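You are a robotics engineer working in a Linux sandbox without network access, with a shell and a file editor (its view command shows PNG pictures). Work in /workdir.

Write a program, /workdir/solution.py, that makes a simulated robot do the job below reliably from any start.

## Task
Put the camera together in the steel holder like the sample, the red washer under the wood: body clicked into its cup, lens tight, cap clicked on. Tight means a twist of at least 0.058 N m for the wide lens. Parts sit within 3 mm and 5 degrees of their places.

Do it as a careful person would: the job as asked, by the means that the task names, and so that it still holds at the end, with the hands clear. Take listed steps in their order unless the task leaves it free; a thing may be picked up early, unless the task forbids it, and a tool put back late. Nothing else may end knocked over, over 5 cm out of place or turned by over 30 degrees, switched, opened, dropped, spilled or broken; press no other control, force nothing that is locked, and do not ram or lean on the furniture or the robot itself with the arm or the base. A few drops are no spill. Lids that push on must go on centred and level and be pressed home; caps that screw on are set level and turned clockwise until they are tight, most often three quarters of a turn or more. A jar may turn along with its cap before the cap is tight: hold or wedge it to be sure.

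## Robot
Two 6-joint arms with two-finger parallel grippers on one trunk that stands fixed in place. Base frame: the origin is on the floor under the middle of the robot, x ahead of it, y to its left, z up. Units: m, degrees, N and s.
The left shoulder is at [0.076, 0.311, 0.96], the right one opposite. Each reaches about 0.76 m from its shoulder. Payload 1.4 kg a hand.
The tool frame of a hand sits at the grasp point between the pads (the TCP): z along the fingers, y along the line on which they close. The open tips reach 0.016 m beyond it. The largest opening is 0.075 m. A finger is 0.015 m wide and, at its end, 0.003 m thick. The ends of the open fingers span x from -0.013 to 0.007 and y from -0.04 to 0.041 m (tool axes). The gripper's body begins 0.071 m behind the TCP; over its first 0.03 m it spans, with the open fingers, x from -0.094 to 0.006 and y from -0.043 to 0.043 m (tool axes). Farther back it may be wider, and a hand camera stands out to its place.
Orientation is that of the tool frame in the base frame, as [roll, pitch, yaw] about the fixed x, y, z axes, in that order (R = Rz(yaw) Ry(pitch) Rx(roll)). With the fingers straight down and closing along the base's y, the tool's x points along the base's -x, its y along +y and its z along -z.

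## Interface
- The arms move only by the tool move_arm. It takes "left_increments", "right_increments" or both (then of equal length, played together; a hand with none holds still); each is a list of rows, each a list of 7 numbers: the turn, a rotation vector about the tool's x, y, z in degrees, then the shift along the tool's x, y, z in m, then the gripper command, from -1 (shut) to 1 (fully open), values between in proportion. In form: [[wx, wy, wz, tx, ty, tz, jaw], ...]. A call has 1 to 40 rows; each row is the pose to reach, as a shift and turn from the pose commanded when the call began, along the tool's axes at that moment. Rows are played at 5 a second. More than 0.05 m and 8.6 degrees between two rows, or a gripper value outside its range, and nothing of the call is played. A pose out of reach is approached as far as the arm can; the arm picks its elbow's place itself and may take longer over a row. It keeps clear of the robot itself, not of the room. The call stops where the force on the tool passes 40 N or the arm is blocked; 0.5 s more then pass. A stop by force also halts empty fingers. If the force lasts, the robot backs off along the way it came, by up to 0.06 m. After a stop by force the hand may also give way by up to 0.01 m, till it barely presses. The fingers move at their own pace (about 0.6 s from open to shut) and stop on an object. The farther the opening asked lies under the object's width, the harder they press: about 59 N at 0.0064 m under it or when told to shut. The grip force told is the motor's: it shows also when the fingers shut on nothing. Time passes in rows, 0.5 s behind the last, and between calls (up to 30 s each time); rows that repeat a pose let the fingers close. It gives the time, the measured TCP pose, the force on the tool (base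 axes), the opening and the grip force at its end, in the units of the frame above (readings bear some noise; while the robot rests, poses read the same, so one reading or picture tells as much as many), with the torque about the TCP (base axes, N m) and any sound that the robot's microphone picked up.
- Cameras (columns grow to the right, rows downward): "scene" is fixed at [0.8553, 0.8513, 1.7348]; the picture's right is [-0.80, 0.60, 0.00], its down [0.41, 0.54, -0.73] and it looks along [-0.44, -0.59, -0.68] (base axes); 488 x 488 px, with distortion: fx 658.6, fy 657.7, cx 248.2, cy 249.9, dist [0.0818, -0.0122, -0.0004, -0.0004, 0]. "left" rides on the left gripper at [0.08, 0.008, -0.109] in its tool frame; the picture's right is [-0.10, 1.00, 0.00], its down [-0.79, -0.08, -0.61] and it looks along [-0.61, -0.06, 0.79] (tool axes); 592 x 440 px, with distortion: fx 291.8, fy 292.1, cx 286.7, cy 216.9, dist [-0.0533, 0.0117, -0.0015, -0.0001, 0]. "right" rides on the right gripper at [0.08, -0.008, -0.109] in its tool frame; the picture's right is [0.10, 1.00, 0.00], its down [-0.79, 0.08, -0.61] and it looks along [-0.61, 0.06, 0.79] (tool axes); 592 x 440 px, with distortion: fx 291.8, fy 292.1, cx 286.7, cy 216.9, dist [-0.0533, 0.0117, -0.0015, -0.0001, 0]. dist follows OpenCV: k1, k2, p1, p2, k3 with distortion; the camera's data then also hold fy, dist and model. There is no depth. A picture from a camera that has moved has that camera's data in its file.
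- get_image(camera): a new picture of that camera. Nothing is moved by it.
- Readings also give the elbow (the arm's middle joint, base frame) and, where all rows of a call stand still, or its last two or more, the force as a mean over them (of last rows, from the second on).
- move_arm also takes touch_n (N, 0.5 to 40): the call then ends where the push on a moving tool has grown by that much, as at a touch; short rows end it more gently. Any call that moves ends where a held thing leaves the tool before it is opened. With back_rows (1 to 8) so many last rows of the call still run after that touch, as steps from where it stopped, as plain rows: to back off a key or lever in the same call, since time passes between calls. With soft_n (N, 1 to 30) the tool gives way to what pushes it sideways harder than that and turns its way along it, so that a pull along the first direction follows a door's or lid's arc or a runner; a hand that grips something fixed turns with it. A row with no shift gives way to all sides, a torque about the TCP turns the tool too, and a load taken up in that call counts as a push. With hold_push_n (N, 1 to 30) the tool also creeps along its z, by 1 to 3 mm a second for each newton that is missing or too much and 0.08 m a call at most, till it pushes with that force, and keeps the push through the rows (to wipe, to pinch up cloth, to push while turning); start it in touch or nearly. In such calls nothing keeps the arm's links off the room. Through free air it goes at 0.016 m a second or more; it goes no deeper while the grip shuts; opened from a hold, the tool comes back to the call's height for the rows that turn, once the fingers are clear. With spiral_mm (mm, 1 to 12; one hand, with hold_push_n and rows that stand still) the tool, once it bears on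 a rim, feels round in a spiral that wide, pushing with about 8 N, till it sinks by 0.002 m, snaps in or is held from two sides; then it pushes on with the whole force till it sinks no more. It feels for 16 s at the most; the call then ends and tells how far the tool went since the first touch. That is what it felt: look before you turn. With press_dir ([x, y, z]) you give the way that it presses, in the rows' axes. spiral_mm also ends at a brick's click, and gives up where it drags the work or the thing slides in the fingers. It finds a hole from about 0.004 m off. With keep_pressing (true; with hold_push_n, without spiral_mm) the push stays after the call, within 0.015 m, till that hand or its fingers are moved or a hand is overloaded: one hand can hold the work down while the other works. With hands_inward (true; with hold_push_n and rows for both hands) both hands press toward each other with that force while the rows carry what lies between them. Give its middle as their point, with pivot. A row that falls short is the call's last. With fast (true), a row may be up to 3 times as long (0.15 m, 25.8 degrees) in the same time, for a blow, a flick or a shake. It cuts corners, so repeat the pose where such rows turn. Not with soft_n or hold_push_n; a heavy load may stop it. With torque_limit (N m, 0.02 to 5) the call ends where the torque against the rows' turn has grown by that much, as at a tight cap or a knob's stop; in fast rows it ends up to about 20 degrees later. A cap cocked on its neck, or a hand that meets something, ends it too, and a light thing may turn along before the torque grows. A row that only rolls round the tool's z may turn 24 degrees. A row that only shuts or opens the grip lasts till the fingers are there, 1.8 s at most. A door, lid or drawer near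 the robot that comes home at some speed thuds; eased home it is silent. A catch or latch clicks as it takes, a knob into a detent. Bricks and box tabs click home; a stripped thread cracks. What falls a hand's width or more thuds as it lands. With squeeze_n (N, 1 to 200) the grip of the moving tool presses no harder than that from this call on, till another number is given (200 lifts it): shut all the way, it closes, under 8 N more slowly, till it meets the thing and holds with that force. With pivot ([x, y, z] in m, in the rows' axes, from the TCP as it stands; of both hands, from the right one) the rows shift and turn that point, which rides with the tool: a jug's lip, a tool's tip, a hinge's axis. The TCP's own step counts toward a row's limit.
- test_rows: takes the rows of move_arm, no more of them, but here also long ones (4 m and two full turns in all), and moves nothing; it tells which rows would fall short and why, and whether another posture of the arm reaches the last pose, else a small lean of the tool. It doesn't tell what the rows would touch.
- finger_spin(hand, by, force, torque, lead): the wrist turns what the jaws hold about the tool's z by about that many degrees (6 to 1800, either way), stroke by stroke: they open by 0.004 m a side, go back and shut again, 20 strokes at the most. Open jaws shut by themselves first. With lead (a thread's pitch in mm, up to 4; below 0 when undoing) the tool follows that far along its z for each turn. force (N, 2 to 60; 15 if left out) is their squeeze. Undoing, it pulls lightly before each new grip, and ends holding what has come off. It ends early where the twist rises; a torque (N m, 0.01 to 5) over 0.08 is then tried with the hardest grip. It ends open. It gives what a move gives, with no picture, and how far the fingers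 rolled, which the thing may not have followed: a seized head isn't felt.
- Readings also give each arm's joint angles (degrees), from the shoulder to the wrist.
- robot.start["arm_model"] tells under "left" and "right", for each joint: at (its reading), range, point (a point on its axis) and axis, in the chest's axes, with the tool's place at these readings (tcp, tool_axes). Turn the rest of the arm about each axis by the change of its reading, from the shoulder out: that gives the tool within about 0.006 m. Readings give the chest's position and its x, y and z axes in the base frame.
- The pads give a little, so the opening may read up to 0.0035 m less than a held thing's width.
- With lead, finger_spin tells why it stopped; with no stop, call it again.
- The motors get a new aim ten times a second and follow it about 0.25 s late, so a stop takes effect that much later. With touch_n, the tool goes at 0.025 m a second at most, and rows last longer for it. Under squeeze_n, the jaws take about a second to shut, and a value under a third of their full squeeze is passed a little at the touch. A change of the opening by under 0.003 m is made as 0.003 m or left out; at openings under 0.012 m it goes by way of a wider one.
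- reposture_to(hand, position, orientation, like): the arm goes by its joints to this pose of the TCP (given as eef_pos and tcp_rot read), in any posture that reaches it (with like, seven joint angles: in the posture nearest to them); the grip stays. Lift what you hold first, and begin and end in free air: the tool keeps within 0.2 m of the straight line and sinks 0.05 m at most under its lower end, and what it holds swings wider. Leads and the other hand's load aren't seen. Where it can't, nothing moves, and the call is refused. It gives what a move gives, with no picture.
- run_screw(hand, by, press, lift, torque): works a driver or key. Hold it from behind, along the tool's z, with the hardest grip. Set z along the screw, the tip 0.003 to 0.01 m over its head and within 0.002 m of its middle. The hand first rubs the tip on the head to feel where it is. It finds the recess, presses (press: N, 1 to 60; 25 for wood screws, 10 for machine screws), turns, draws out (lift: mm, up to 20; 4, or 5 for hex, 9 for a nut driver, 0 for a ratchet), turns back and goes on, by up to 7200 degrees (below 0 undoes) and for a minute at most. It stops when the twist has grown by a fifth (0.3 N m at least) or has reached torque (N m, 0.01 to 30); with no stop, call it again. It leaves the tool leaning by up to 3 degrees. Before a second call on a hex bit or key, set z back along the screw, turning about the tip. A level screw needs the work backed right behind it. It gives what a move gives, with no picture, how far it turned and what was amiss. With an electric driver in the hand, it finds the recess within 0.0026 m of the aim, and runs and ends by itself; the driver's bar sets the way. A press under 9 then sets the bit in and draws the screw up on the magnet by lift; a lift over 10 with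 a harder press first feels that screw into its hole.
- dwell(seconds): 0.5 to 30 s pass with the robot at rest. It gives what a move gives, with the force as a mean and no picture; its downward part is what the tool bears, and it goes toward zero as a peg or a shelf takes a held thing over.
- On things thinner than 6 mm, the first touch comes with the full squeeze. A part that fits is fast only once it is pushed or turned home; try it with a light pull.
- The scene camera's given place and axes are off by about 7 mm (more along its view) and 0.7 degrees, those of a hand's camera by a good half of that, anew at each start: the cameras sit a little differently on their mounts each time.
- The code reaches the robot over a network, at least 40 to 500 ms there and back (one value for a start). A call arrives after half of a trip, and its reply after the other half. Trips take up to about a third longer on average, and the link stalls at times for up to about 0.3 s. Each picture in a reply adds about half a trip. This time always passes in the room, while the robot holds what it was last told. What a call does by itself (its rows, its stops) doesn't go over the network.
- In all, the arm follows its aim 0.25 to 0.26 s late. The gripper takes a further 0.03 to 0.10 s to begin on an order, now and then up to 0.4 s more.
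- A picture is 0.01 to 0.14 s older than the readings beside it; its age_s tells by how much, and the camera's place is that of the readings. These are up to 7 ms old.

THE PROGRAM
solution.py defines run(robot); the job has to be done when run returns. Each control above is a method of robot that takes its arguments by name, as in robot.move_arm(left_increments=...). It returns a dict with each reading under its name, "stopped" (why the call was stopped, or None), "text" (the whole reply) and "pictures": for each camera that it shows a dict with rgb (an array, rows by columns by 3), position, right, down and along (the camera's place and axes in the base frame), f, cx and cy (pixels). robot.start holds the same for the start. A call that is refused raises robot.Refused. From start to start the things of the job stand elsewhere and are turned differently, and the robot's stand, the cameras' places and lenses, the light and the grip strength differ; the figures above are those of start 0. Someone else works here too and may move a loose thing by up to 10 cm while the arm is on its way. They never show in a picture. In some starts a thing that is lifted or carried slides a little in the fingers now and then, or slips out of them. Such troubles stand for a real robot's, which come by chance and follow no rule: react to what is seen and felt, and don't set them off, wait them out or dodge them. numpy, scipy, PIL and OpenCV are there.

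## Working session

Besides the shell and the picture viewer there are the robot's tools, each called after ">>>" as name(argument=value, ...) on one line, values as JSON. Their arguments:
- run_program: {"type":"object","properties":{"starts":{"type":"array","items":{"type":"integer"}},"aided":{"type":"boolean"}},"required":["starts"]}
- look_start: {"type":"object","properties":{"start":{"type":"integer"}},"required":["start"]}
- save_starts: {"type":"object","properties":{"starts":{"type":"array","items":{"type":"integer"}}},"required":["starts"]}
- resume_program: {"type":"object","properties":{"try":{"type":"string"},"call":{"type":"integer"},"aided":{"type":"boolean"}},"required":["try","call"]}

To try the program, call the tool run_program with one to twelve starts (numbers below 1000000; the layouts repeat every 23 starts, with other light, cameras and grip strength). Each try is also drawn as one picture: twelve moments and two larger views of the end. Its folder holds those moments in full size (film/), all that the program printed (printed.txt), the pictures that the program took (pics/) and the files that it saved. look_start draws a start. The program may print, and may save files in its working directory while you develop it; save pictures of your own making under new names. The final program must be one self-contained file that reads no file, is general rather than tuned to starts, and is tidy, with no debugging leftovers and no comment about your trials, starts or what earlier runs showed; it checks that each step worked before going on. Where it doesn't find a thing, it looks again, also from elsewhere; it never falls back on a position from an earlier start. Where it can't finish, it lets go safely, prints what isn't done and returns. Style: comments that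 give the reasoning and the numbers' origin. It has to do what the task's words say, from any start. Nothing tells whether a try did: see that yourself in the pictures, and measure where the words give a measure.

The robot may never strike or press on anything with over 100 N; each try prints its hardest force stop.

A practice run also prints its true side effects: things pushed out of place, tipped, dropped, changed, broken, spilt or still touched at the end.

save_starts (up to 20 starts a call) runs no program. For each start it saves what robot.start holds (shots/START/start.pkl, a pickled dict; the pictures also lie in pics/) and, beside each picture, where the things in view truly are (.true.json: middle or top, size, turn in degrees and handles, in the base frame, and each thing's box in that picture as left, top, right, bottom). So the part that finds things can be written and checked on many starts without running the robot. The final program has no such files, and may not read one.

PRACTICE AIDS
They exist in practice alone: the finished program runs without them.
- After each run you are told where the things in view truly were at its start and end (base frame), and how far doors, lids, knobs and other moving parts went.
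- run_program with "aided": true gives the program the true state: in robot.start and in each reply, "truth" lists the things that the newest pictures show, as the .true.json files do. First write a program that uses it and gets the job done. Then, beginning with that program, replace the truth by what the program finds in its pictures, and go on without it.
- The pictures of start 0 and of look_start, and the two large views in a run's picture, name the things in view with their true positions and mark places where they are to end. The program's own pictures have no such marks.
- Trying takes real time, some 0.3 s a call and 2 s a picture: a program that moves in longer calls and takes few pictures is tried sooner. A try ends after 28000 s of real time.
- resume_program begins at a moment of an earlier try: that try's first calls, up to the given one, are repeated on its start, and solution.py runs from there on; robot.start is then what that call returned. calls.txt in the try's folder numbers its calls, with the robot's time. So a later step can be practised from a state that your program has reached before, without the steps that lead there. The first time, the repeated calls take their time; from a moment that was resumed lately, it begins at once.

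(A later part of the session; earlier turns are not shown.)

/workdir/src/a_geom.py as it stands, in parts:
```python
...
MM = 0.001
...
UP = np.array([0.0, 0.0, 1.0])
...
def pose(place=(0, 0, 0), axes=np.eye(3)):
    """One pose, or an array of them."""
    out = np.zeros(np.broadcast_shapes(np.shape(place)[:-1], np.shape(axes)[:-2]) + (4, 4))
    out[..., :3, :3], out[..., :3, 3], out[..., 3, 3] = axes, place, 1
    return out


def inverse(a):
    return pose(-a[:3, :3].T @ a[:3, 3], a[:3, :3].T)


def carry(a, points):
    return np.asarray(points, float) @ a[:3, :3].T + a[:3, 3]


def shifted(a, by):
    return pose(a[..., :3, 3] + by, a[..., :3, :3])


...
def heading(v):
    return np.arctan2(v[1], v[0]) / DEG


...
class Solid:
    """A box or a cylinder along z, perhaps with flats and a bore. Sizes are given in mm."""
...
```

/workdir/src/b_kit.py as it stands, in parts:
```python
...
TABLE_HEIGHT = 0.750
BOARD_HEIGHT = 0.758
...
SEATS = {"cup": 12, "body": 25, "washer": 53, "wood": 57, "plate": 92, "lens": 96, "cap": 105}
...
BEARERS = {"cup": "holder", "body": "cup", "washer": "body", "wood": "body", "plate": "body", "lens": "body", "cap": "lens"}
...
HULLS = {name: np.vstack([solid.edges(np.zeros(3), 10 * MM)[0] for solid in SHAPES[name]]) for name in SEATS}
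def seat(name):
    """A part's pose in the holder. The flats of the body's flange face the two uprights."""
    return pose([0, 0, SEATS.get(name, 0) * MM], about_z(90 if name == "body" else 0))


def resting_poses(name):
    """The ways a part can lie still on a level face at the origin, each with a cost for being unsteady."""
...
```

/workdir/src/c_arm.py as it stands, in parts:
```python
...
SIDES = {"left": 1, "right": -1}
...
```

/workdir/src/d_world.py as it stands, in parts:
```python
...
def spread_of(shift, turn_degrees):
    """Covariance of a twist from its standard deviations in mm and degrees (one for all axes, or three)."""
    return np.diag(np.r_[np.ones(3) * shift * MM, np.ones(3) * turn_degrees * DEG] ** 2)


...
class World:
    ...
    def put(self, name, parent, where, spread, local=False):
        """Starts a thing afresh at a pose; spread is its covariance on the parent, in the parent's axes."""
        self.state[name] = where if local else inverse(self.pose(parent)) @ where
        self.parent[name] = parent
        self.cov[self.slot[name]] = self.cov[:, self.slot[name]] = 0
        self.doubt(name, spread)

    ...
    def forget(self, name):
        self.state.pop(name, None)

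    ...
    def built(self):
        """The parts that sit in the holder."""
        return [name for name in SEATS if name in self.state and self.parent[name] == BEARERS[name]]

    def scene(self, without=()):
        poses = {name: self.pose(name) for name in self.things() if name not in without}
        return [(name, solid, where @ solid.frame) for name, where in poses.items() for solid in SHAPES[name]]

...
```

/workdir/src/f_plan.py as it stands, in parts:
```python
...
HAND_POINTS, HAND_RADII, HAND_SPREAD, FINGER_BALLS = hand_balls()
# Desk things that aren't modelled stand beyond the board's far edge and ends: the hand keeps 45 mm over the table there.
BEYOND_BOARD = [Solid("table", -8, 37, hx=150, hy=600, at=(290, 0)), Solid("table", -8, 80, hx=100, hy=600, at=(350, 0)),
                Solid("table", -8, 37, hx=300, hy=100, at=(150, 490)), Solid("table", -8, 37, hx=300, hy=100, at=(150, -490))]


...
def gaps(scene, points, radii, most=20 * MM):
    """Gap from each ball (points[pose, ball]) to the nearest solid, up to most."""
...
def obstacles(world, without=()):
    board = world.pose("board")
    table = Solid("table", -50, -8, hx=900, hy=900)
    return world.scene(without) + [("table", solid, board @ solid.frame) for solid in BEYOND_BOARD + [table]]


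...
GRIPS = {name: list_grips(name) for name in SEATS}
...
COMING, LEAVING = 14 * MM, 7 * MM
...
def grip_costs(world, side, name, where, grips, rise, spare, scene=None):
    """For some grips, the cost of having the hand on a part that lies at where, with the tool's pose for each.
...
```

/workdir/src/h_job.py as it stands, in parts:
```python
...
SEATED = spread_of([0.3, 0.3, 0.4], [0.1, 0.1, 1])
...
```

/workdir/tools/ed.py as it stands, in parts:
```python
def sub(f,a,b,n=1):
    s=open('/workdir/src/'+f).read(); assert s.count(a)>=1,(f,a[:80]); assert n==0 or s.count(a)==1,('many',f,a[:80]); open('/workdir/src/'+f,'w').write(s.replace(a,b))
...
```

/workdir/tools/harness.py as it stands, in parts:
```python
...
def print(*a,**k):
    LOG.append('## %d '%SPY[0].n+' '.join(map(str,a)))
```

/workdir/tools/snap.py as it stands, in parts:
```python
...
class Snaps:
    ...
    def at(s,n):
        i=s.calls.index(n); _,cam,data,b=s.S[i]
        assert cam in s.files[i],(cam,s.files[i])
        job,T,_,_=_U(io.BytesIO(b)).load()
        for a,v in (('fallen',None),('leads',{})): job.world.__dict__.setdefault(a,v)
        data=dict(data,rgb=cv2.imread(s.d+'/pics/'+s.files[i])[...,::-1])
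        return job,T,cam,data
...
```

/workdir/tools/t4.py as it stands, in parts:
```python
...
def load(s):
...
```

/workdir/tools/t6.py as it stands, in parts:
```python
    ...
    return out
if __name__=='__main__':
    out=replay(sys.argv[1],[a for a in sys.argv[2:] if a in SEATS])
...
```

```bash
cd /workdir; cat tools/core.py; cat tools/plantest.py | head -60; sed -n 80,225p src/c_arm.py; cat shots/267/pics/000_scene.true.json | head -c 1500; ls runs | grep -c . ; ls runs/*/snaps.pkl | tail -20
```

```text
# offline access to the program's modules
import glob,pickle,json,time,sys
exec(compile(''.join(open(f).read() for f in sorted(glob.glob(__import__('os').environ.get('SRC','/workdir/src')+'/[a-y]_*.py'))),'src','exec'))
exec(open('/workdir/tools/dev.py').read())
np.set_printoptions(precision=2,suppress=True,linewidth=200)
import sys; from multiprocessing import Pool
exec(open('/workdir/tools/snap.py').read())
def one(run):
    S=Snaps(run); out=[]
    lines=open(S.d+'/trace.txt').read().split('\n'); seen=set()
    for l in lines:
        a=l.split()
        if len(a)>4 and a[1]=='plan' and a[4]=='relay' and a[2] not in seen:
            seen.add(a[2]); n=min(c for c in S.calls if c>int(a[0])); job,T,cam,data=S.at(n); w=job.world
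            if job.hand.held: continue
            t=time.time(); m=plan_move(w,a[2]); t=time.time()-t
            p=carry(inverse(w.pose('board'))@m.put@inverse(m.grip),HULLS[a[2]]).mean(0)*1e3
            out.append('%s %s old %s new %s c%.1f %s %.1fs'%(run[-3:],a[2],a[5],'final' if m.final else 'relay',m.cost,p.round(),t))
    return out
runs=sorted(os.path.basename(d) for p in sys.argv[1:] for d in __import__('glob').glob('/workdir/runs/%s_start*'%p))
print('\n'.join(sum(Pool(2).map(one,runs),[])))


class Lost(Exception):
    """A step didn't work out; the hand has to get clear and begin it anew."""


class Stuck(Exception):
    """The job can't be carried on."""


class Arm:
    """Drives one arm in joint space. Friction keeps each joint at rest within a band round its command, so the
    command leads by the band's edge in the direction of travel; the edges are learnt from every move."""

    # Command less reading (degrees) at which a joint just moves down (first row) or up (second row).
    BAND = np.array([(-0.3, -1.2, -0.5, -0.45, -0.37, -0.4), (0.3, 0.8, 0.42, 0.35, 0.37, 0.4)])
    # N m per degree, from pressing on the table: 80 N m/rad at the three large joints, 14 at the wrist.
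    STIFFNESS = np.array([80, 80, 80, 14, 14, 14]) * DEG
    # The base joint's gear has this much play (degrees) to either side, which its reading doesn't show.
    PLAY = 0.165

    def __init__(self, robot, side):
        self.robot, self.side = robot, side
        self.base = np.array(robot.start["chest position"]) + [0.06, 0.3 * SIDES[side], 0]
        self.band, self.lag, self.joints = self.BAND.copy(), 0.0, None
        self.opening, self.load, self.reports, self.other = OPEN, 0.0, [], None
        self.take(robot.start)
        self.command, self.adrift = self.read, True

    def take(self, reply):
        side = self.side
        self.read = pose(reply[side + "_eef_pos"],
                         Rotation.from_euler("xyz", reply[side + "_tcp_rot"], degrees=True).as_matrix())
        # Angles are rounded to 0.1 degree and the TCP to 0.1 mm; together they fix the joints to about 0.02 degree.
        turn_, shoulder, _, elbow, pitch, swing, roll = reply[side + "_joint angles"]
        rough = np.array([-SIDES[side] * turn_, shoulder, elbow, pitch, SIDES[side] * (swing - 90), SIDES[side] * roll])
        weights = np.r_[np.full(3, 0.7 / MM), np.full(3, 0.7 / DEG)]
        rates = weights[:, None] * joint_rates(self.base, rough)
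        error = weights * twist_between(chain(self.base, rough)[0], self.read)
        before, self.joints = self.joints, rough + np.linalg.solve(rates.T @ rates + np.eye(6), rates.T @ error)
        if before is not None:
            self.lag = np.clip(self.lag + self.joints[0] - before[0], -self.PLAY, self.PLAY)
        self.width, self.squeeze = reply[side + "_width"], reply[side + "_gripper_force"]
        self.twist = reply[side + "_wrist_torque"][2]

    def take_both(self, reply):
        """Every reply tells of both arms, and a stop of either sets both commands to about the measured poses.
        Rows count from the command, so it has to be known exactly, as it is again only after a jump."""
        self.reports += [line for line in reply["text"].split("\n") if line.startswith("heard") or "out of reach" in line]
        for arm in (self, self.other):
            arm.take(reply)
            if reply["stopped"]:
                arm.command, arm.adrift = arm.read, True

    def send(self, poses, **options):
        """One call through the commanded poses. Gives the reason if it was stopped or fell short."""
        steps = inverse(self.command) @ poses
        jaw = np.full(len(steps), np.clip(2 * self.opening / OPEN - 1, -1, 1))
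        rows = np.c_[turn_of(steps[:, :3, :3]) / DEG, steps[:, :3, 3], jaw].round(7)
        try:
            reply = self.robot.move_arm(**{self.side + "_increments": rows.tolist()}, **options)
        except self.robot.Refused as refusal:
            return f"refused: {refusal}"
        self.take_both(reply)
        stopped = reply["stopped"] or ("out of reach" if "out of reach" in reply["text"] else None)
        self.command, self.adrift = (self.read, True) if stopped else (poses[-1], self.adrift)
        return stopped

    def play(self, postures, **options):
        """A joint that would pass its limit stays just short of it, while the others go on.
        Where leads reverse, a step may be too long for one row (0.05 m, 8.6 degrees) and is divided."""
        postures = np.vstack([solve_joints(self.base, self.command), np.clip(postures, *(JOINT_RANGE + [0.3, -0.3]).T)])
        shifts, turns = strides(chain(self.base, postures)[0])
        pieces = np.maximum(shifts / 0.047, turns / 8.2).astype(int) + 1
        rows = np.vstack([np.linspace(a, b, n + 1)[1:] for a, b, n in zip(postures, postures[1:], pieces)])
        return self.send(chain(self.base, rows[:40])[0], **options) or (self.play(rows[40:], **options) if len(rows) > 40 else None)

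    def jump(self, joints):
        """Goes to a posture by the robot's own means, which also fixes the command in absolute terms. Where
        the robot declines that, the command merely stays a little uncertain."""
        goal = chain(self.base, joints)[0]
        angles = Rotation.from_matrix(goal[:3, :3]).as_euler("xyz", degrees=True)
        try:
            reply = self.robot.reposture_to(hand=self.side, position=goal[:3, 3].tolist(), orientation=angles.tolist())
        except self.robot.Refused:
            return
        self.take_both(reply)
        if not reply["stopped"]:
            self.command, self.adrift = goal, False

    def follow(self, way, pace, **options):
        """Moves through a list of postures, easing in and out, at most pace m a row (1 degree counts as 5 mm)."""
        way = np.vstack([self.joints, way])
        shifts, turns = strides(chain(self.base, way)[0])
        run = np.r_[0, np.cumsum(np.maximum(shifts, 5 * MM * turns) + 1e-7)]
        # A cosine profile peaks at 1.57 times its mean. Of a call's 40 rows, 30 are left for the way itself.
        count = int(np.ceil(1.57 * run[-1] / pace)) + 2
        marks = np.linspace(0, run[-1], count // 30 + 2)
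        for start, end in zip(marks, marks[1:]):
            share = (1 - np.cos(np.linspace(0, np.pi, count // (len(marks) - 1) + 2)[1:])) / 2
            part = np.stack([np.interp(start + (end - start) * share, run, column) for column in way.T], 1)
            stopped = self.lead_through(part, **options)
            if stopped:
                return stopped
        return None

    def lead_through(self, way, **options):
        steps = np.diff(np.vstack([self.joints, way]), axis=0)
        moving = np.abs(steps).sum(0) > 0.04
        # The first row takes up the slack, so that all joints set off together. Idle joints rest mid-band,
        # and so do all once they have arrived: there they neither creep nor lean on anything.
        steps, way = steps[[0, *range(len(way)), -1, -1, -1]], np.vstack([self.joints, way, way[[-1, -1, -1]]])
        leads = np.where(moving, np.where(steps > 0, self.band[1], self.band[0]), self.band.mean(0))
        leads[-1] = self.band.mean(0)
        stopped = self.play(way + leads + self.bend(self.load * UP), **options)
        self.missed = moving, (steps[-1] > 0).astype(int), way[-1] - self.joints
        return stopped

    def bend(self, force):
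        """The lead at which the tool exerts a force (base axes)."""
        return joint_rates(self.base, self.joints)[:3].T @ force / DEG / self.STIFFNESS

    def press(self, force):
        """Presses straight down, briefly: the soft joints need a lead of 8 mm a newton, and a lead of over 0.1 m
        that lasts is taken for a blocked arm."""
        rest = self.joints + self.band.mean(0)
        return self.play([rest + self.bend(-share * force * UP) for share in np.array([1, 2, 3, 3, 2, 1, 0, 0]) / 3])

    def learn_band(self):
        """After a move through free air, what a joint has missed its goal by is partly chance and partly an
        error in the band's edge. A change of load shifts both edges alike, so the other edge follows a little.
        The elbow and the wrist's pitch scatter most, and so are slowest to be believed."""
        moving, upward, missed = self.missed
        for j in np.flatnonzero(moving):
            error = np.clip(missed[j], -0.4, 0.4) * (0.1 if j in (2, 3) else 0.25)
            self.band[upward[j], j] += error
            self.band[1 - upward[j], j] += error / 3
        self.band += 0.02 * (self.BAND - self.band)

    def set_fingers(self, opening, **options):
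        """Opens or shuts, and waits until the fingers are there or press on something."""
        self.opening = opening
        for _ in range(3):
            self.send(np.array([self.command] * 2), **options)
            if abs(self.width - opening) < 2 * MM or (self.squeeze > 2 and opening < self.width):
                break
{"time_s": 0.0, "things": [{"name": "grooved cup", "centre": [0.421, 0.101, 0.776], "size": [0.031, 0.031, 0.036], "yaw": 9.0, "tilt": 0, "foot_top_z": [0.758, 0.794], "box": [229, 267, 247, 293]}, {"name": "red washer", "centre": [0.49, 0.265, 0.767], "size": [0.038, 0.038, 0.004], "yaw": -90.0, "tilt": 0, "foot_top_z": [0.765, 0.769], "box": [198, 356, 223, 379]}, {"name": "door piece", "centre": [0.447, -0.165, 0.775], "size": [0.11, 0.05, 0.035], "yaw": -138.0, "tilt": 0, "foot_top_z": [0.758, 0.793], "box": [179, 163, 233, 211]}, {"name": "brass plate", "centre": [0.585, 0.27, 0.767], "size": [0.046, 0.046, 0.004], "yaw": -90.0, "tilt": 0, "foot_top_z": [0.765, 0.769], "box": [134, 366, 165, 394]}, {"name": "camera body", "centre": [0.589, 0.348, 0.772], "size": [0.035, 0.031, 0.079], "yaw": 155.0, "tilt": 98, "foot_top_z": [0.751, 0.793], "box": [132, 397, 165, 455]}, {"name": "wide lens", "centre": [0.527, 0.179, 0.766], "size": [0.03, 0.03, 0.017], "yaw": 150.0, "tilt": 0, "foot_top_z": [0.758, 0.775], "box": [173, 317, 192, 337]}, {"name": "lens cap", "centre": [0.412, 0.199, 0.761], "size": [0.035, 0.035, 0.012], "yaw": -69.0, "tilt": 19, "foot_top_z": [0.748, 0.775], "box": [242, 318, 264, 339]}, {"name": "white kit board", "centre": [0.545, 0.06, 0.766], "size": [0.6, 0.25, 0.032], "yaw": -90.0, "tilt": 0, "foot_top_z": [0.75, 0.782], "box": [93, 171, 265, 450]}, {"name": "camera sample", "centre": [0.593, -0.13, 0.788], "size": [0.14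, 0.14, 0.06], "yaw": -90.0, "253
runs/053_start191/snaps.pkl
runs/053_start192/snaps.pkl
runs/053_start193/snaps.pkl
runs/053_start194/snaps.pkl
runs/053_start195/snaps.pkl
runs/053_start201/snaps.pkl
runs/055_start209/snaps.pkl
runs/056_start209/snaps.pkl
runs/057_start162/snaps.pkl
runs/058_start160/snaps.pkl
runs/059_start196/snaps.pkl
runs/059_start197/snaps.pkl
runs/059_start198/snaps.pkl
runs/059_start199/snaps.pkl
runs/059_start200/snaps.pkl
runs/059_start202/snaps.pkl
runs/064_start219/snaps.pkl
runs/064_start220/snaps.pkl
runs/064_start223/snaps.pkl
runs/065_start221/snaps.pkl
```

```bash
cd /workdir; cat > tools/far.py <<'EOF'
import sys; from multiprocessing import Pool
exec(open('/workdir/tools/snap.py').read())
S=Snaps('065_start221')
for n in S.calls:
    job,T,cam,data=S.at(n)
    if job.done==['cup'] and not job.hand.held: break
print('call',n,job.done,job.world.built(), job.world.pose('holder')[:3,3], job.world.pose('board')[:3,3], heading(job.world.pose('board')[:3,0]))
KEEP=list(BEYOND_BOARD)
def one(a):
    x,y,k,relaxed=a
    job,T,cam,data=S.at(n); w=job.world
    BEYOND_BOARD[:]=KEEP[1:] if relaxed else KEEP
    rest=resting_poses('body')[k][0]
    c=carry(rest,HULLS['body']).mean(0)
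    where=shifted(rest,np.array([x,y,TABLE_HEIGHT])-c*[1,1,0])
    w.put('body','board',where,spread_of(1,1))
    sc=obstacles(w,['body'])
    res=[]
    for side in SIDES:
        c0=grip_costs(w,side,'body',where,GRIPS['body'],0.025,COMING,None)[0]
        c1=grip_costs(w,side,'body',where,GRIPS['body'],0.025,COMING,sc)[0]
        res.append((np.isfinite(c0).sum(),np.isfinite(c1).sum(),round(float(c1.min()),1)))
    return a,heading(where[:3,2]),res
jobs=[(0.708,0.091,k,r) for k in range(0,24,2) for r in (0,1)]
for r in Pool(2).map(one,jobs): print(r)
EOF
time python3 tools/far.py
```

```text
call 57 ['cup', 'body', 'washer', 'wood'] ['cup', 'body', 'washer', 'wood'] [0.61 0.06 0.76] [0.55 0.06 0.76] 0.04441870129949914
((0.708, 0.091, 0, 0), np.float64(-90.0), [(np.int64(97), np.int64(0), inf), (np.int64(1), np.int64(0), inf)])
((0.708, 0.091, 0, 1), np.float64(-90.0), [(np.int64(97), np.int64(8), 1.1), (np.int64(1), np.int64(0), inf)])
((0.708, 0.091, 2, 0), np.float64(-60.00000000000001), [(np.int64(62), np.int64(0), inf), (np.int64(0), np.int64(0), inf)])
((0.708, 0.091, 2, 1), np.float64(-60.00000000000001), [(np.int64(62), np.int64(0), inf), (np.int64(0), np.int64(0), inf)])
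((0.708, 0.091, 4, 0), np.float64(-30.00000000000001), [(np.int64(30), np.int64(0), inf), (np.int64(20), np.int64(0), inf)])
((0.708, 0.091, 4, 1), np.float64(-30.00000000000001), [(np.int64(30), np.int64(0), inf), (np.int64(20), np.int64(0), inf)])
((0.708, 0.091, 6, 0), np.float64(-3.508354649267438e-15), [(np.int64(37), np.int64(0), inf), (np.int64(7), np.int64(0), inf)])
((0.708, 0.091, 6, 1), np.float64(-3.508354649267438e-15), [(np.int64(37), np.int64(3), 10.5), (np.int64(7), np.int64(0), inf)])
((0.708, 0.091, 8, 0), np.float64(29.999999999999986), [(np.int64(65), np.int64(0), inf), (np.int64(0), np.int64(0), inf)])
((0.708, 0.091, 8, 1), np.float64(29.999999999999986), [(np.int64(65), np.int64(0), inf), (np.int64(0), np.int64(0), inf)])
((0.708, 0.091, 10, 0), np.float64(60.00000000000001), [(np.int64(101), np.int64(0), inf), (np.int64(4), np.int64(0), inf)])
((0.708, 0.091, 10, 1), np.float64(60.00000000000001), [(np.int64(101), np.int64(0), inf), (np.int64(4), np.int64(0), inf)])
((0.708, 0.091, 12, 0), np.float64(90.0), [(np.int64(66), np.int64(0), inf), (np.int64(20), np.int64(0), inf)])
((0.708, 0.091, 12, 1), np.float64(90.0), [(np.int64(66), np.int64(0), inf), (np.int64(20), np.int64(0), inf)])
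((0.708, 0.091, 14, 0), np.float64(120.00000000000001), [(np.int64(15), np.int64(0), inf), (np.int64(2), np.int64(0), inf)])
((0.708, 0.091, 14, 1), np.float64(120.00000000000001), [(np.int64(15), np.int64(0), inf), (np.int64(2), np.int64(0), inf)])
((0.708, 0.091, 16, 0), np.float64(149.99999999999997), [(np.int64(0), np.int64(0), inf), (np.int64(1), np.int64(0), inf)])
((0.708, 0.091, 16, 1), np.float64(149.99999999999997), [(np.int64(0), np.int64(0), inf), (np.int64(1), np.int64(0), inf)])
((0.708, 0.091, 18, 0), np.float64(180.0), [(np.int64(5), np.int64(0), inf), (np.int64(0), np.int64(0), inf)])
((0.708, 0.091, 18, 1), np.float64(180.0), [(np.int64(5), np.int64(0), inf), (np.int64(0), np.int64(0), inf)])
((0.708, 0.091, 20, 0), np.float64(-150.0), [(np.int64(14), np.int64(0), inf), (np.int64(0), np.int64(0), inf)])
((0.708, 0.091, 20, 1), np.float64(-150.0), [(np.int64(14), np.int64(0), inf), (np.int64(0), np.int64(0), inf)])
((0.708, 0.091, 22, 0), np.float64(-120.00000000000001), [(np.int64(75), np.int64(0), inf), (np.int64(0), np.int64(0), inf)])
((0.708, 0.091, 22, 1), np.float64(-120.00000000000001), [(np.int64(75), np.int64(1), 4.4), (np.int64(0), np.int64(0), inf)])
real	0m2.479s
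user	0m3.861s
sys	0m0.083s
```

```bash
cd /workdir; cat > tools/far.py <<'EOF'
import sys; from multiprocessing import Pool
exec(open('/workdir/tools/snap.py').read())
S=Snaps('065_start221'); n=S.calls[-1]
KEEP=list(BEYOND_BOARD)
def world_with(name,x,y,k):
    job,T,cam,data=S.at(n); w=job.world; w.mishaps=[]
    order=list(SEATS)
    for m in order[order.index(name):]: w.forget(m)
    for m in order[:order.index(name)]: w.put(m,BEARERS[m],inverse(seat(BEARERS[m]))@seat(m),SEATED,local=True)
    rest=resting_poses(name)[k][0]
    c=carry(rest,HULLS[name]).mean(0)
    where=shifted(rest,np.array([x,y,TABLE_HEIGHT if x>0.675 else BOARD_HEIGHT])-c*[1,1,0])
    w.put(name,'board',where,spread_of(1,1))
    return w,where
def one(a):
    x,y,k,relaxed=a
    BEYOND_BOARD[:]=KEEP[1:] if relaxed else KEEP
    w,where=world_with('body',x,y,k)
    sc=obstacles(w,['body'])
    res=[]
    for side in SIDES:
        c0=grip_costs(w,side,'body',where,GRIPS['body'],0.025,COMING,None)[0]
        c1=grip_costs(w,side,'body',where,GRIPS['body'],0.025,COMING,sc)[0]
        res.append((int(np.isfinite(c0).sum()),int(np.isfinite(c1).sum()),round(float(c1.min()),1)))
    return a,round(heading(where[:3,2])),res
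if __name__=='__main__':
    jobs=[(0.708,0.091,k,r) for k in range(0,24,2) for r in (0,1)]
    for r in Pool(2).map(one,jobs): print(r)
EOF
time python3 tools/far.py; python3 - <<'EOF'
import cv2
a=cv2.imread('/workdir/runs/067_start267/pics/238_right.png'); b=cv2.imread('/workdir/runs/067_start267/film/11_490s.png')
print(a.shape,b.shape)
a=cv2.resize(a[40:260,150:400][::-1,::-1],None,fx=3,fy=3,interpolation=cv2.INTER_CUBIC)
b=cv2.resize(b[200:420,0:250],None,fx=3,fy=3,interpolation=cv2.INTER_CUBIC)
import numpy as np
cv2.imwrite('/tmp/a.png',np.hstack([a,b]))
EOF
```

```text
((0.708, 0.091, 0, 0), -90, [(97, 0, inf), (1, 0, inf)])
((0.708, 0.091, 0, 1), -90, [(97, 8, 1.1), (1, 0, inf)])
((0.708, 0.091, 2, 0), -60, [(62, 0, inf), (0, 0, inf)])
((0.708, 0.091, 2, 1), -60, [(62, 0, inf), (0, 0, inf)])
((0.708, 0.091, 4, 0), -30, [(30, 0, inf), (20, 0, inf)])
((0.708, 0.091, 4, 1), -30, [(30, 0, inf), (20, 0, inf)])
((0.708, 0.091, 6, 0), 0, [(37, 0, inf), (7, 0, inf)])
((0.708, 0.091, 6, 1), 0, [(37, 3, 10.5), (7, 0, inf)])
((0.708, 0.091, 8, 0), 30, [(65, 0, inf), (0, 0, inf)])
((0.708, 0.091, 8, 1), 30, [(65, 0, inf), (0, 0, inf)])
((0.708, 0.091, 10, 0), 60, [(101, 0, inf), (4, 0, inf)])
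((0.708, 0.091, 10, 1), 60, [(101, 0, inf), (4, 0, inf)])
((0.708, 0.091, 12, 0), 90, [(66, 0, inf), (20, 0, inf)])
((0.708, 0.091, 12, 1), 90, [(66, 0, inf), (20, 0, inf)])
((0.708, 0.091, 14, 0), 120, [(15, 0, inf), (2, 0, inf)])
((0.708, 0.091, 14, 1), 120, [(15, 0, inf), (2, 0, inf)])
((0.708, 0.091, 16, 0), 150, [(0, 0, inf), (1, 0, inf)])
((0.708, 0.091, 16, 1), 150, [(0, 0, inf), (1, 0, inf)])
((0.708, 0.091, 18, 0), 180, [(5, 0, inf), (0, 0, inf)])
((0.708, 0.091, 18, 1), 180, [(5, 0, inf), (0, 0, inf)])
((0.708, 0.091, 20, 0), -150, [(14, 0, inf), (0, 0, inf)])
((0.708, 0.091, 20, 1), -150, [(14, 0, inf), (0, 0, inf)])
((0.708, 0.091, 22, 0), -120, [(75, 0, inf), (0, 0, inf)])
((0.708, 0.091, 22, 1), -120, [(75, 1, 4.4), (0, 0, inf)])
(440, 592, 3) (400, 640, 3)
real	0m1.989s
user	0m3.267s
sys	0m0.067s
Traceback (most recent call last):
  File "<stdin>", line 7, in <module>
ValueError: all the input array dimensions except for the concatenation axis must match exactly, but along dimension 0, the array at index 0 has size 660 and the array at index 1 has size 600
```

View /tmp/a.png

```text
The path /tmp/a.png does not exist. Please provide a valid path.
```

```bash
cd /workdir; for d in runs/0[4-6]*_start*; do f=$d/printed.txt; if grep -qE "left the tool|slipped out|Giving up|STUCK" $f 2>/dev/null; then echo "$(basename $d): $(grep -E 'left the tool|slipped out|Giving up|STUCK' $f | cut -c1-90 | sed 's/stopped in row [0-9]* (\(left\|right\) hand): the held thing left the tool.*/LEFT/' | tr '\n' '|')"; fi; done; ls -d runs/0[4-6]*_start* | wc -l
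```

```text
046_start162: body: LEFT|Giving up: the body couldn't be fitted. Not done: body, washer, wood, plate, lens, cap|
046_start163: plate: LEFT|
051_start177: plate: LEFT|
054_start209: Giving up: the cap couldn't be fitted. Not done: cap|
060_start219: body: LEFT|
060_start221: wood: LEFT|Giving up: the wood is nowhere to be seen. Not done: wood, plate, lens, cap|
060_start230: plate: LEFT|plate: LEFT|
066_start233: wood: LEFT|
066_start239: body: LEFT|
067_start242: plate: LEFT|
067_start243: wood: LEFT|
067_start248: plate: LEFT|
067_start267: body: LEFT|Giving up: there is no way to take the body from where it lies. Not done: body, washer, wo|
158
```

```bash
cd /workdir; cat tools/ed.py; python3 - <<'EOF'
exec(open('/workdir/tools/ed.py').read())
sub('f_plan.py','''# Desk things that aren't modelled stand beyond the board's far edge and ends: the hand keeps 45 mm over the table there.
BEYOND_BOARD = [Solid("table", -8, 37, hx=150, hy=600, at=(290, 0)), Solid("table", -8, 80, hx=100, hy=600, at=(350, 0)),
                Solid("table", -8, 37, hx=300, hy=100, at=(150, 490)), Solid("table", -8, 37, hx=300, hy=100, at=(150, -490))]
''','')
sub('f_plan.py','''    board = world.pose("board")
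    table = Solid("table", -50, -8, hx=900, hy=900)
    return world.scene(without) + [("table", solid, board @ solid.frame) for solid in BEYOND_BOARD + [table]]
''','''    """The known things and the table. Desk things that aren't modelled stand beyond the board's far edge and ends,
    so the hand keeps 45 mm over the table there: from 15 and 90 mm out, or from 25 mm past a part that has got so far."""
    board = world.pose("board")
    lying = [carry(world.state[name], HULLS[name]) / MM for name in SEATS if name in world.state and world.parent[name] == "board"]
    points = np.vstack([(115, -365, 0), (115, 365, 0), *lying])
    (_, right, _), (far, left, _) = points.min(0) - 25, points.max(0) + 25
    table = [Solid("table", -50, -8, hx=900, hy=900), Solid("table", -8, 37, hx=150, hy=600, at=(far + 150, 0)),
             Solid("table", -8, 80, hx=100, hy=600, at=(far + 210, 0)),
             *(Solid("table", -8, 37, hx=300, hy=100, at=(150, y)) for y in (left + 100, right - 100))]
    return world.scene(without) + [("table", solid, board @ solid.frame) for solid in table]
''')
EOF
grep -n "BEYOND" src/*.py; grep -n "class Solid" -A45 src/a_geom.py
python3 - <<'EOF'
import json,glob
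for i in range(23):
    t=json.load(open('/workdir/shots/%d/pics/000_scene.true.json'%i))['things']
    b=[x for x in t if 'board' in x['name']][0]
    print(i,b['centre'][:2],end='; ')
EOF
```

```text
def sub(f,a,b,n=1):
    s=open('/workdir/src/'+f).read(); assert s.count(a)>=1,(f,a[:80]); assert n==0 or s.count(a)==1,('many',f,a[:80]); open('/workdir/src/'+f,'w').write(s.replace(a,b))
def between(f,a,b,new):
    "replace from the start of a up to (not including) b"
    s=open('/workdir/src/'+f).read(); assert s.count(a)==1,(f,a,s.count(a)); i=s.index(a); j=s.index(b,i+len(a)) if b else len(s); open('/workdir/src/'+f,'w').write(s[:i]+new+s[j:])
86:class Solid:
87-    """A box or a cylinder along z, perhaps with flats and a bore. Sizes are given in mm."""
88-
89-    def __init__(self, paint, z0, z1, r=0, hx=0, hy=0, bore=0, at=(0, 0), frame=np.eye(4), traced=True):
90-        self.paint, self.traced = paint, traced
91-        self.r, self.bore = r * MM, bore * MM
92-        self.low = np.array([-(hx or r), -(hy or r), z0]) * MM
93-        self.high = np.array([hx or r, hy or r, z1]) * MM
94-        self.frame = frame @ pose([at[0] * MM, at[1] * MM, 0])
95-        self.corners = np.array(list(itertools.product(*zip(self.low, self.high))))
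96-        self.hull = self.edges(np.zeros(3), self.r / 3)[0] if r else self.corners
97-
98-    def hit(self, eye, rays):
99-        """How far each ray (own frame) goes before it enters the solid; inf where it misses."""
100-        with np.errstate(divide="ignore", invalid="ignore"):
101-            a, b = (self.low - eye) / rays, (self.high - eye) / rays
102-            near, far = np.minimum(a, b).max(1), np.maximum(a, b).min(1)
103-            square = rays[:, 0] ** 2 + rays[:, 1] ** 2
104-            middle = -(rays[:, :2] @ eye[:2]) / square
105-            miss = eye[:2] @ eye[:2] - middle ** 2 * square
106-            if self.r:
107-                half = np.sqrt((self.r ** 2 - miss) / square)
108-                near, far = np.maximum(near, middle - half), np.minimum(far, middle + half)
109-            if self.bore:
110-                half = np.sqrt((self.bore ** 2 - miss) / square)
111-                near = np.where(np.abs(near - middle) < half, middle + half, near)
112-            return np.where((near < far) & (near > 0), near, np.inf)
113-
114-    def distance(self, points):
115-        """Distance of points (own frame) from the solid, with its bore taken as filled."""
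116-        out = np.maximum(self.low - points, points - self.high)
117-        if self.r:
118-            out[:, 0] = np.maximum(np.hypot(points[:, 0], points[:, 1]) - self.r, out[:, 1])
119-            out[:, 1] = -1
120-        return np.linalg.norm(np.maximum(out, 0), axis=1) + np.minimum(out.max(1), 0)
121-
122-    def edges(self, eye, spacing):
123-        """Points and tangents on the edges and on the outline as seen from eye (own frame)."""
124-        points, tangents = [], []
125-
126-        def line(a, b):
127-            a, b = np.array(a), np.array(b)
128-            count = int(np.clip(np.linalg.norm(b - a) / spacing, 1, 110))
129-            points.append(a + np.outer((np.arange(count) + 0.5) / count, b - a))
130-            tangents.append(np.tile(unit(b - a), (count, 1)))
131-
0 [0.495, 0.01]; 1 [0.545, -0.04]; 2 [0.495, 0.01]; 3 [0.495, 0.01]; 4 [0.595, -0.09]; 5 [0.595, 0.06]; 6 [0.595, 0.06]; 7 [0.495, -0.09]; 8 [0.445, -0.09]; 9 [0.595, 0.11]; 10 [0.545, -0.04]; 11 [0.445, 0.06]; 12 [0.545, -0.04]; 13 [0.445, 0.01]; 14 [0.545, 0.06]; 15 [0.445, 0.06]; Traceback (most recent call last):
  File "<stdin>", line 4, in <module>
IndexError: list index out of range
```

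```bash
cd /workdir; cat > tools/far.py <<'EOF'
import sys; from multiprocessing import Pool
exec(open('/workdir/tools/snap.py').read())
S=Snaps('065_start221'); n=S.calls[-1]
def world_with(name,B,x,y,k):
    job,T,cam,data=S.at(n); w=job.world; w.mishaps=[]
    order=list(SEATS)
    for m in order[order.index(name):]: w.forget(m)
    for m in order[:order.index(name)]: w.put(m,BEARERS[m],inverse(seat(BEARERS[m]))@seat(m),SEATED,local=True)
    w.state['board']=pose([*B,BOARD_HEIGHT])
    rests=resting_poses(name); rest=rests[k%len(rests)][0]
    c=carry(rest,HULLS[name]).mean(0)
    where=shifted(rest,np.array([x,y,0])-c*[1,1,0])
    pts=carry(where,HULLS[name])
    if pts[:,0].min()>0.125: where=shifted(where,-8*MM*UP)
    sc=[e for e in w.scene() if e[1].paint!='white']
    if gaps(sc,carry(w.pose('board')@where,HULLS[name])[None],0).min()<1*MM: return None,None
    w.put(name,'board',where,spread_of(1,1),local=True)
    return w,w.pose(name)
def one(a):
    name,B,x,y,k=a
    w,where=world_with(*a)
    if w is None: return None
    sc=obstacles(w,[name])
    take=min(grip_costs(w,side,name,where,GRIPS[name],0.025,COMING,sc)[0].min() for side in SIDES)
    reach=min(grip_costs(w,side,name,where,GRIPS[name],0.025,COMING,None)[0].min() for side in SIDES)
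    return a,np.isfinite(take),np.isfinite(reach)
if __name__=='__main__':
    rng=np.random.default_rng(0); jobs=[]
    for name in ('body','wood','plate'):
        for bx in (.445,.495,.545,.595):
            for i in range(90):
                r,t=rng.uniform(.06,.14),rng.uniform(0,2*np.pi)
                jobs.append((name,(bx,rng.choice([-.09,-.04,.01,.06,.11])),.06+r*np.cos(t),r*np.sin(t),int(rng.integers(48 if name=='wood' else 24))))
    R=[r for r in Pool(2).map(one,jobs) if r]
    pickle.dump(R,open('/tmp/far.pkl','wb'))
    for name in ('body','wood','plate'):
        for bx in (.445,.495,.545,.595):
            s=''
            for lab,lo,hi in (('near',-1,.03),('side',.03,.1),('far',.1,1)):
                q=[r for r in R if r[0][0]==name and r[0][1][0]==bx and lo<r[0][2]<=hi]
                s+='  %s %2d/%2d (reach %2d)'%(lab,sum(r[1] for r in q),len(q),sum(r[2] for r in q))
            print(name,bx,s)
EOF
echo OLD; SRC=/workdir/keep/src_066 python3 tools/far.py; echo NEW; time python3 tools/far.py
```

```text
OLD
body 0.445   near 25/25 (reach 25)  side  5/ 5 (reach  5)  far  0/17 (reach 17)
body 0.495   near 28/28 (reach 28)  side  4/ 4 (reach  4)  far  4/16 (reach 16)
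body 0.545   near 18/18 (reach 18)  side  5/ 7 (reach  7)  far  6/23 (reach 22)
body 0.595   near 29/29 (reach 29)  side  5/ 5 (reach  5)  far  1/15 (reach 11)
wood 0.445   near  9/ 9 (reach  9)  side  0/ 0 (reach  0)  far  4/15 (reach 14)
wood 0.495   near 11/11 (reach 11)  side  0/ 0 (reach  0)  far  2/20 (reach 17)
wood 0.545   near 13/13 (reach 13)  side  0/ 0 (reach  0)  far  1/ 8 (reach  2)
wood 0.595   near 10/10 (reach 10)  side  0/ 0 (reach  0)  far  1/12 (reach  2)
plate 0.445   near 21/21 (reach 21)  side  3/ 4 (reach  4)  far  3/24 (reach 24)
plate 0.495   near 20/20 (reach 20)  side  2/ 3 (reach  3)  far  1/28 (reach 28)
plate 0.545   near 27/27 (reach 27)  side  2/ 5 (reach  5)  far  3/18 (reach 14)
plate 0.595   near 23/24 (reach 24)  side  0/ 2 (reach  2)  far  2/27 (reach  7)
NEW
body 0.445   near 25/25 (reach 25)  side  5/ 5 (reach  5)  far 16/17 (reach 17)
body 0.495   near 28/28 (reach 28)  side  4/ 4 (reach  4)  far 14/16 (reach 16)
body 0.545   near 18/18 (reach 18)  side  5/ 7 (reach  7)  far 12/23 (reach 22)
body 0.595   near 29/29 (reach 29)  side  5/ 5 (reach  5)  far  1/15 (reach 11)
wood 0.445   near  9/ 9 (reach  9)  side  0/ 0 (reach  0)  far 14/15 (reach 14)
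wood 0.495   near 11/11 (reach 11)  side  0/ 0 (reach  0)  far  8/20 (reach 17)
wood 0.545   near 13/13 (reach 13)  side  0/ 0 (reach  0)  far  1/ 8 (reach  2)
wood 0.595   near 10/10 (reach 10)  side  0/ 0 (reach  0)  far  1/12 (reach  2)
plate 0.445   near 21/21 (reach 21)  side  3/ 4 (reach  4)  far 17/24 (reach 24)
plate 0.495   near 20/20 (reach 20)  side  2/ 3 (reach  3)  far  9/28 (reach 28)
plate 0.545   near 27/27 (reach 27)  side  2/ 5 (reach  5)  far  3/18 (reach 14)
plate 0.595   near 23/24 (reach 24)  side  0/ 2 (reach  2)  far  3/27 (reach  7)
real	1m55.788s
user	3m21.470s
sys	0m2.402s
```

```bash
cd /workdir; cat tools/harness.py; cat src/z_main.py; cat tools/sm.sh; cat tools/woodtest.py
```

```text
# ================= development harness
import pickle, traceback, io
SNAP=True
np.set_printoptions(precision=1,suppress=True,linewidth=200)
LIMIT=1600
class Limit(Exception): pass
class Spy:
    def __init__(s,robot):
        s.r=robot; s.start=robot.start; s.Refused=robot.Refused; s.log=[]; s.T=true_poses(robot.start.get('truth')); s.n=0; s.job=None; s.limit=LIMIT; s.snaps=[]
    def __getattr__(s,name):
        def call(**k):
            if s.n>=s.limit: raise Limit()
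            out=getattr(s.r,name)(**k); s.n+=1
            s.T.update(true_poses(out.get('truth')))
            for p in out['pictures'].values():
                s.pic=p
                if s.job and SNAP:
                    b=io.BytesIO(); _P(b).dump((s.job,s.T,s.n,None)); s.snaps.append((s.n,k.get('camera'),{a:v for a,v in p.items() if a!='rgb'},b.getvalue()))
            s.log.append((name,k,{a:b for a,b in out.items() if a!='pictures'},{h:a.command for h,a in s.job.world.arms.items()} if s.job else None))
            for l in out['text'].split('\n'):
                if 'reach' in l or 'stopped' in l or 'short' in l or 'heard' in l:
                    LOG.append('   !%d %s'%(s.n,l[:160]))

            return out
        return call
def rel(T,a,b='holder'):
    r=inverse(T[b])@T[a]
    return '%s %s t%.0f y%.0f'%(a,' '.join('%.1f'%v for v in r[:3,3]*1e3),angle_between(r[:3,2],UP),heading(r[:3,0]))
def est(job,a,b='holder'):
    return rel({a:job.world.pose(a),b:job.world.pose(b)},a,b)
LOG=[]; CAND=[]
def trace(kind,*a):
    r=SPY[0]; job=r.job; w=job.world
    if kind=='candidate': CAND[:]=a; return
    if kind=='travel':
        if CAND[3]>1.5 or CAND[0]>1 or CAND[1]>1: LOG.append('%d travel out%d back%d lift%d lack%.1f ends %.1f %.1f min %.1f'%(r.n,*CAND))
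        return
    def f(x):
        if isinstance(x,SimpleNamespace):
            d=x.__dict__
            if 'final' in d: return '%s %s c%.1f w%.0f take(h%.0f l%.0f) put(h%.0f l%.0f)'%(x.side,'final' if x.final else 'relay',x.cost,x.width*1e3,heading(x.take[:3,2]),angle_between(x.take[:3,2],-UP),heading(x.put[:3,2]),angle_between(x.put[:3,2],-UP))
            return '['+' '.join('%s%.2f'%(k[0],d[k]) for k in ('worth','score','in_sight') if k in d)+']'
        if isinstance(x,float): return '%.1f'%x if abs(x)>2 else '%.2f'%x
        if isinstance(x,np.ndarray) and x.shape==(6,): return str(np.r_[x[:3]*1e3,x[3:]/DEG])
        return str(x)[:60]
    t='%d %s %s'%(r.n,kind,' '.join(map(f,a)))
    n=a[0] if a and isinstance(a[0],str) else 'lens' if kind in('stroke','lens') else None
    if n in r.T and 'holder' in r.T and kind!='plan':
        t+=' T:'+rel(r.T,n)[len(n):]+(' E:'+est(job,n)[len(n):] if n in w.state else '')
    LOG.append(t)
SPY=[]
class _P(pickle.Pickler):
    def persistent_id(s,o):
        if isinstance(o,Spy): return 'spy'
        if isinstance(o,type) and globals().get(o.__name__) is o and o.__module__==Spy.__module__: return o.__name__
class _U(pickle.Unpickler):
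    def persistent_load(s,k): return s.spy if k=='spy' else globals()[k]
def save(job,r,tag):
    with open('ck_%s_%d.pkl'%(tag,r.n),'wb') as f: _P(f).dump((job,r.T,r.n,r.__dict__.get('extra')))
def restore(spy):
    import io,base64,zlib
    u=_U(io.BytesIO(zlib.decompress(base64.b64decode(CHECKPOINT)))); u.spy=spy
    job,spy.T,spy.n,spy.extra=u.load(); return job
def run(robot):
    spy=Spy(robot); SPY.append(spy); job=restore(spy) if 'CHECKPOINT' in globals() else Job(spy); spy.job=job
    try: body(job,spy)
    except Exception as e: LOG.append(traceback.format_exc(limit=-4)); _print('CRASH',repr(e)[:100])
    finally: pickle.dump(spy.log,open('log.pkl','wb')); pickle.dump(spy.snaps,open('snaps.pkl','wb')); open('trace.txt','w').write('\n'.join(LOG)+'\n')
import sys
_print=print
def print(*a,**k):
    LOG.append('## %d '%SPY[0].n+' '.join(map(str,a)))


def run(robot):
    job = Job(robot)
    try:
        job.survey()
        for name in SEATS:
            job.install(name)
    except (Stuck, Lost) as trouble:
        print(f"Giving up: {trouble}. Not done:", ", ".join(name for name in SEATS if name not in job.done))
    job.withdraw()
#!/bin/bash
# summary of a batch: sm.sh 030
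for d in /workdir/runs/$1_start*; do echo "== $(basename $d)"; grep -E '^##|^END|Traceback|Error' $d/trace.txt | grep -v '^## [0-9]*    !' | cut -c1-${2:-90} | awk '/^END/{printf "%s | ",substr($0,5); e=1; next} {print} END{if(e)print ""}'
awk '$2=="gate"{k=$3 $4; if(!(k in c))o[++n]=k; c[k]++} $2=="plan"{p=p" "$3"@"$1} END{for(i=1;i<=n;i++) if(c[o[i]]>1) printf "%s:%d ",o[i],c[o[i]]; print "|"p}' $d/trace.txt; done
import sys; from multiprocessing import Pool
exec(open('/workdir/tools/snap.py').read())
NEW=resting_poses
ns={}; src=open('/workdir/keep/src_060/b_kit.py').read(); exec(src[src.index('def resting_poses'):src.index('def sample_shape')],globals(),ns); OLD=ns['resting_poses']
def one(run):
    global resting_poses
    S=Snaps(run); out=[]
    lines=open(S.d+'/trace.txt').read().split('\n')
    takes=[int(l.split()[0]) for l in lines if ' take wood' in l][::3]
    for n in [c for c in S.calls[1:8] if c<20]+takes:
        res=[]
        for f in (OLD,NEW):
            resting_poses=f
            job,T,cam,data=S.at(n)
            if cam=='scene' or 'wood' not in T: break
            job,T,pic=S.look(n); w=job.world
            if 'wood' in w.state: w.forget('wood')
            b=best_match(w,pic,'wood')
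            if b.worth>=1.15:
                e=inverse(w.pose('holder'))@w.pose('board')@b.where; t=inverse(T['holder'])@T['wood']
                d=np.linalg.norm(carry(e,HULLS['wood'])[:,None]-carry(t,HULLS['wood']),axis=2).min(1).max()*1e3
                res.append((b.worth,d,angle_between(e[:3,2],UP),abs(e[2,0])))
            else: res.append((b.worth,-1,0,0))
        if len(res)==2: out.append((run,n,res))
    return out
runs=sorted(os.path.basename(d) for p in sys.argv[1:] for d in __import__('glob').glob('/workdir/runs/%s_start*'%p))
R=sum(Pool(4).map(one,runs),[])
for k in (0,1): print('found',sum(r[2][k][1]>=0 for r in R),'wrong',sum(r[2][k][1]>9 for r in R),'of',len(R))
for run,n,res in R:
    if (res[0][1]<0)!=(res[1][1]<0) or max(res[0][1],res[1][1])>9: print(run,n,np.round(res,2).tolist())
```

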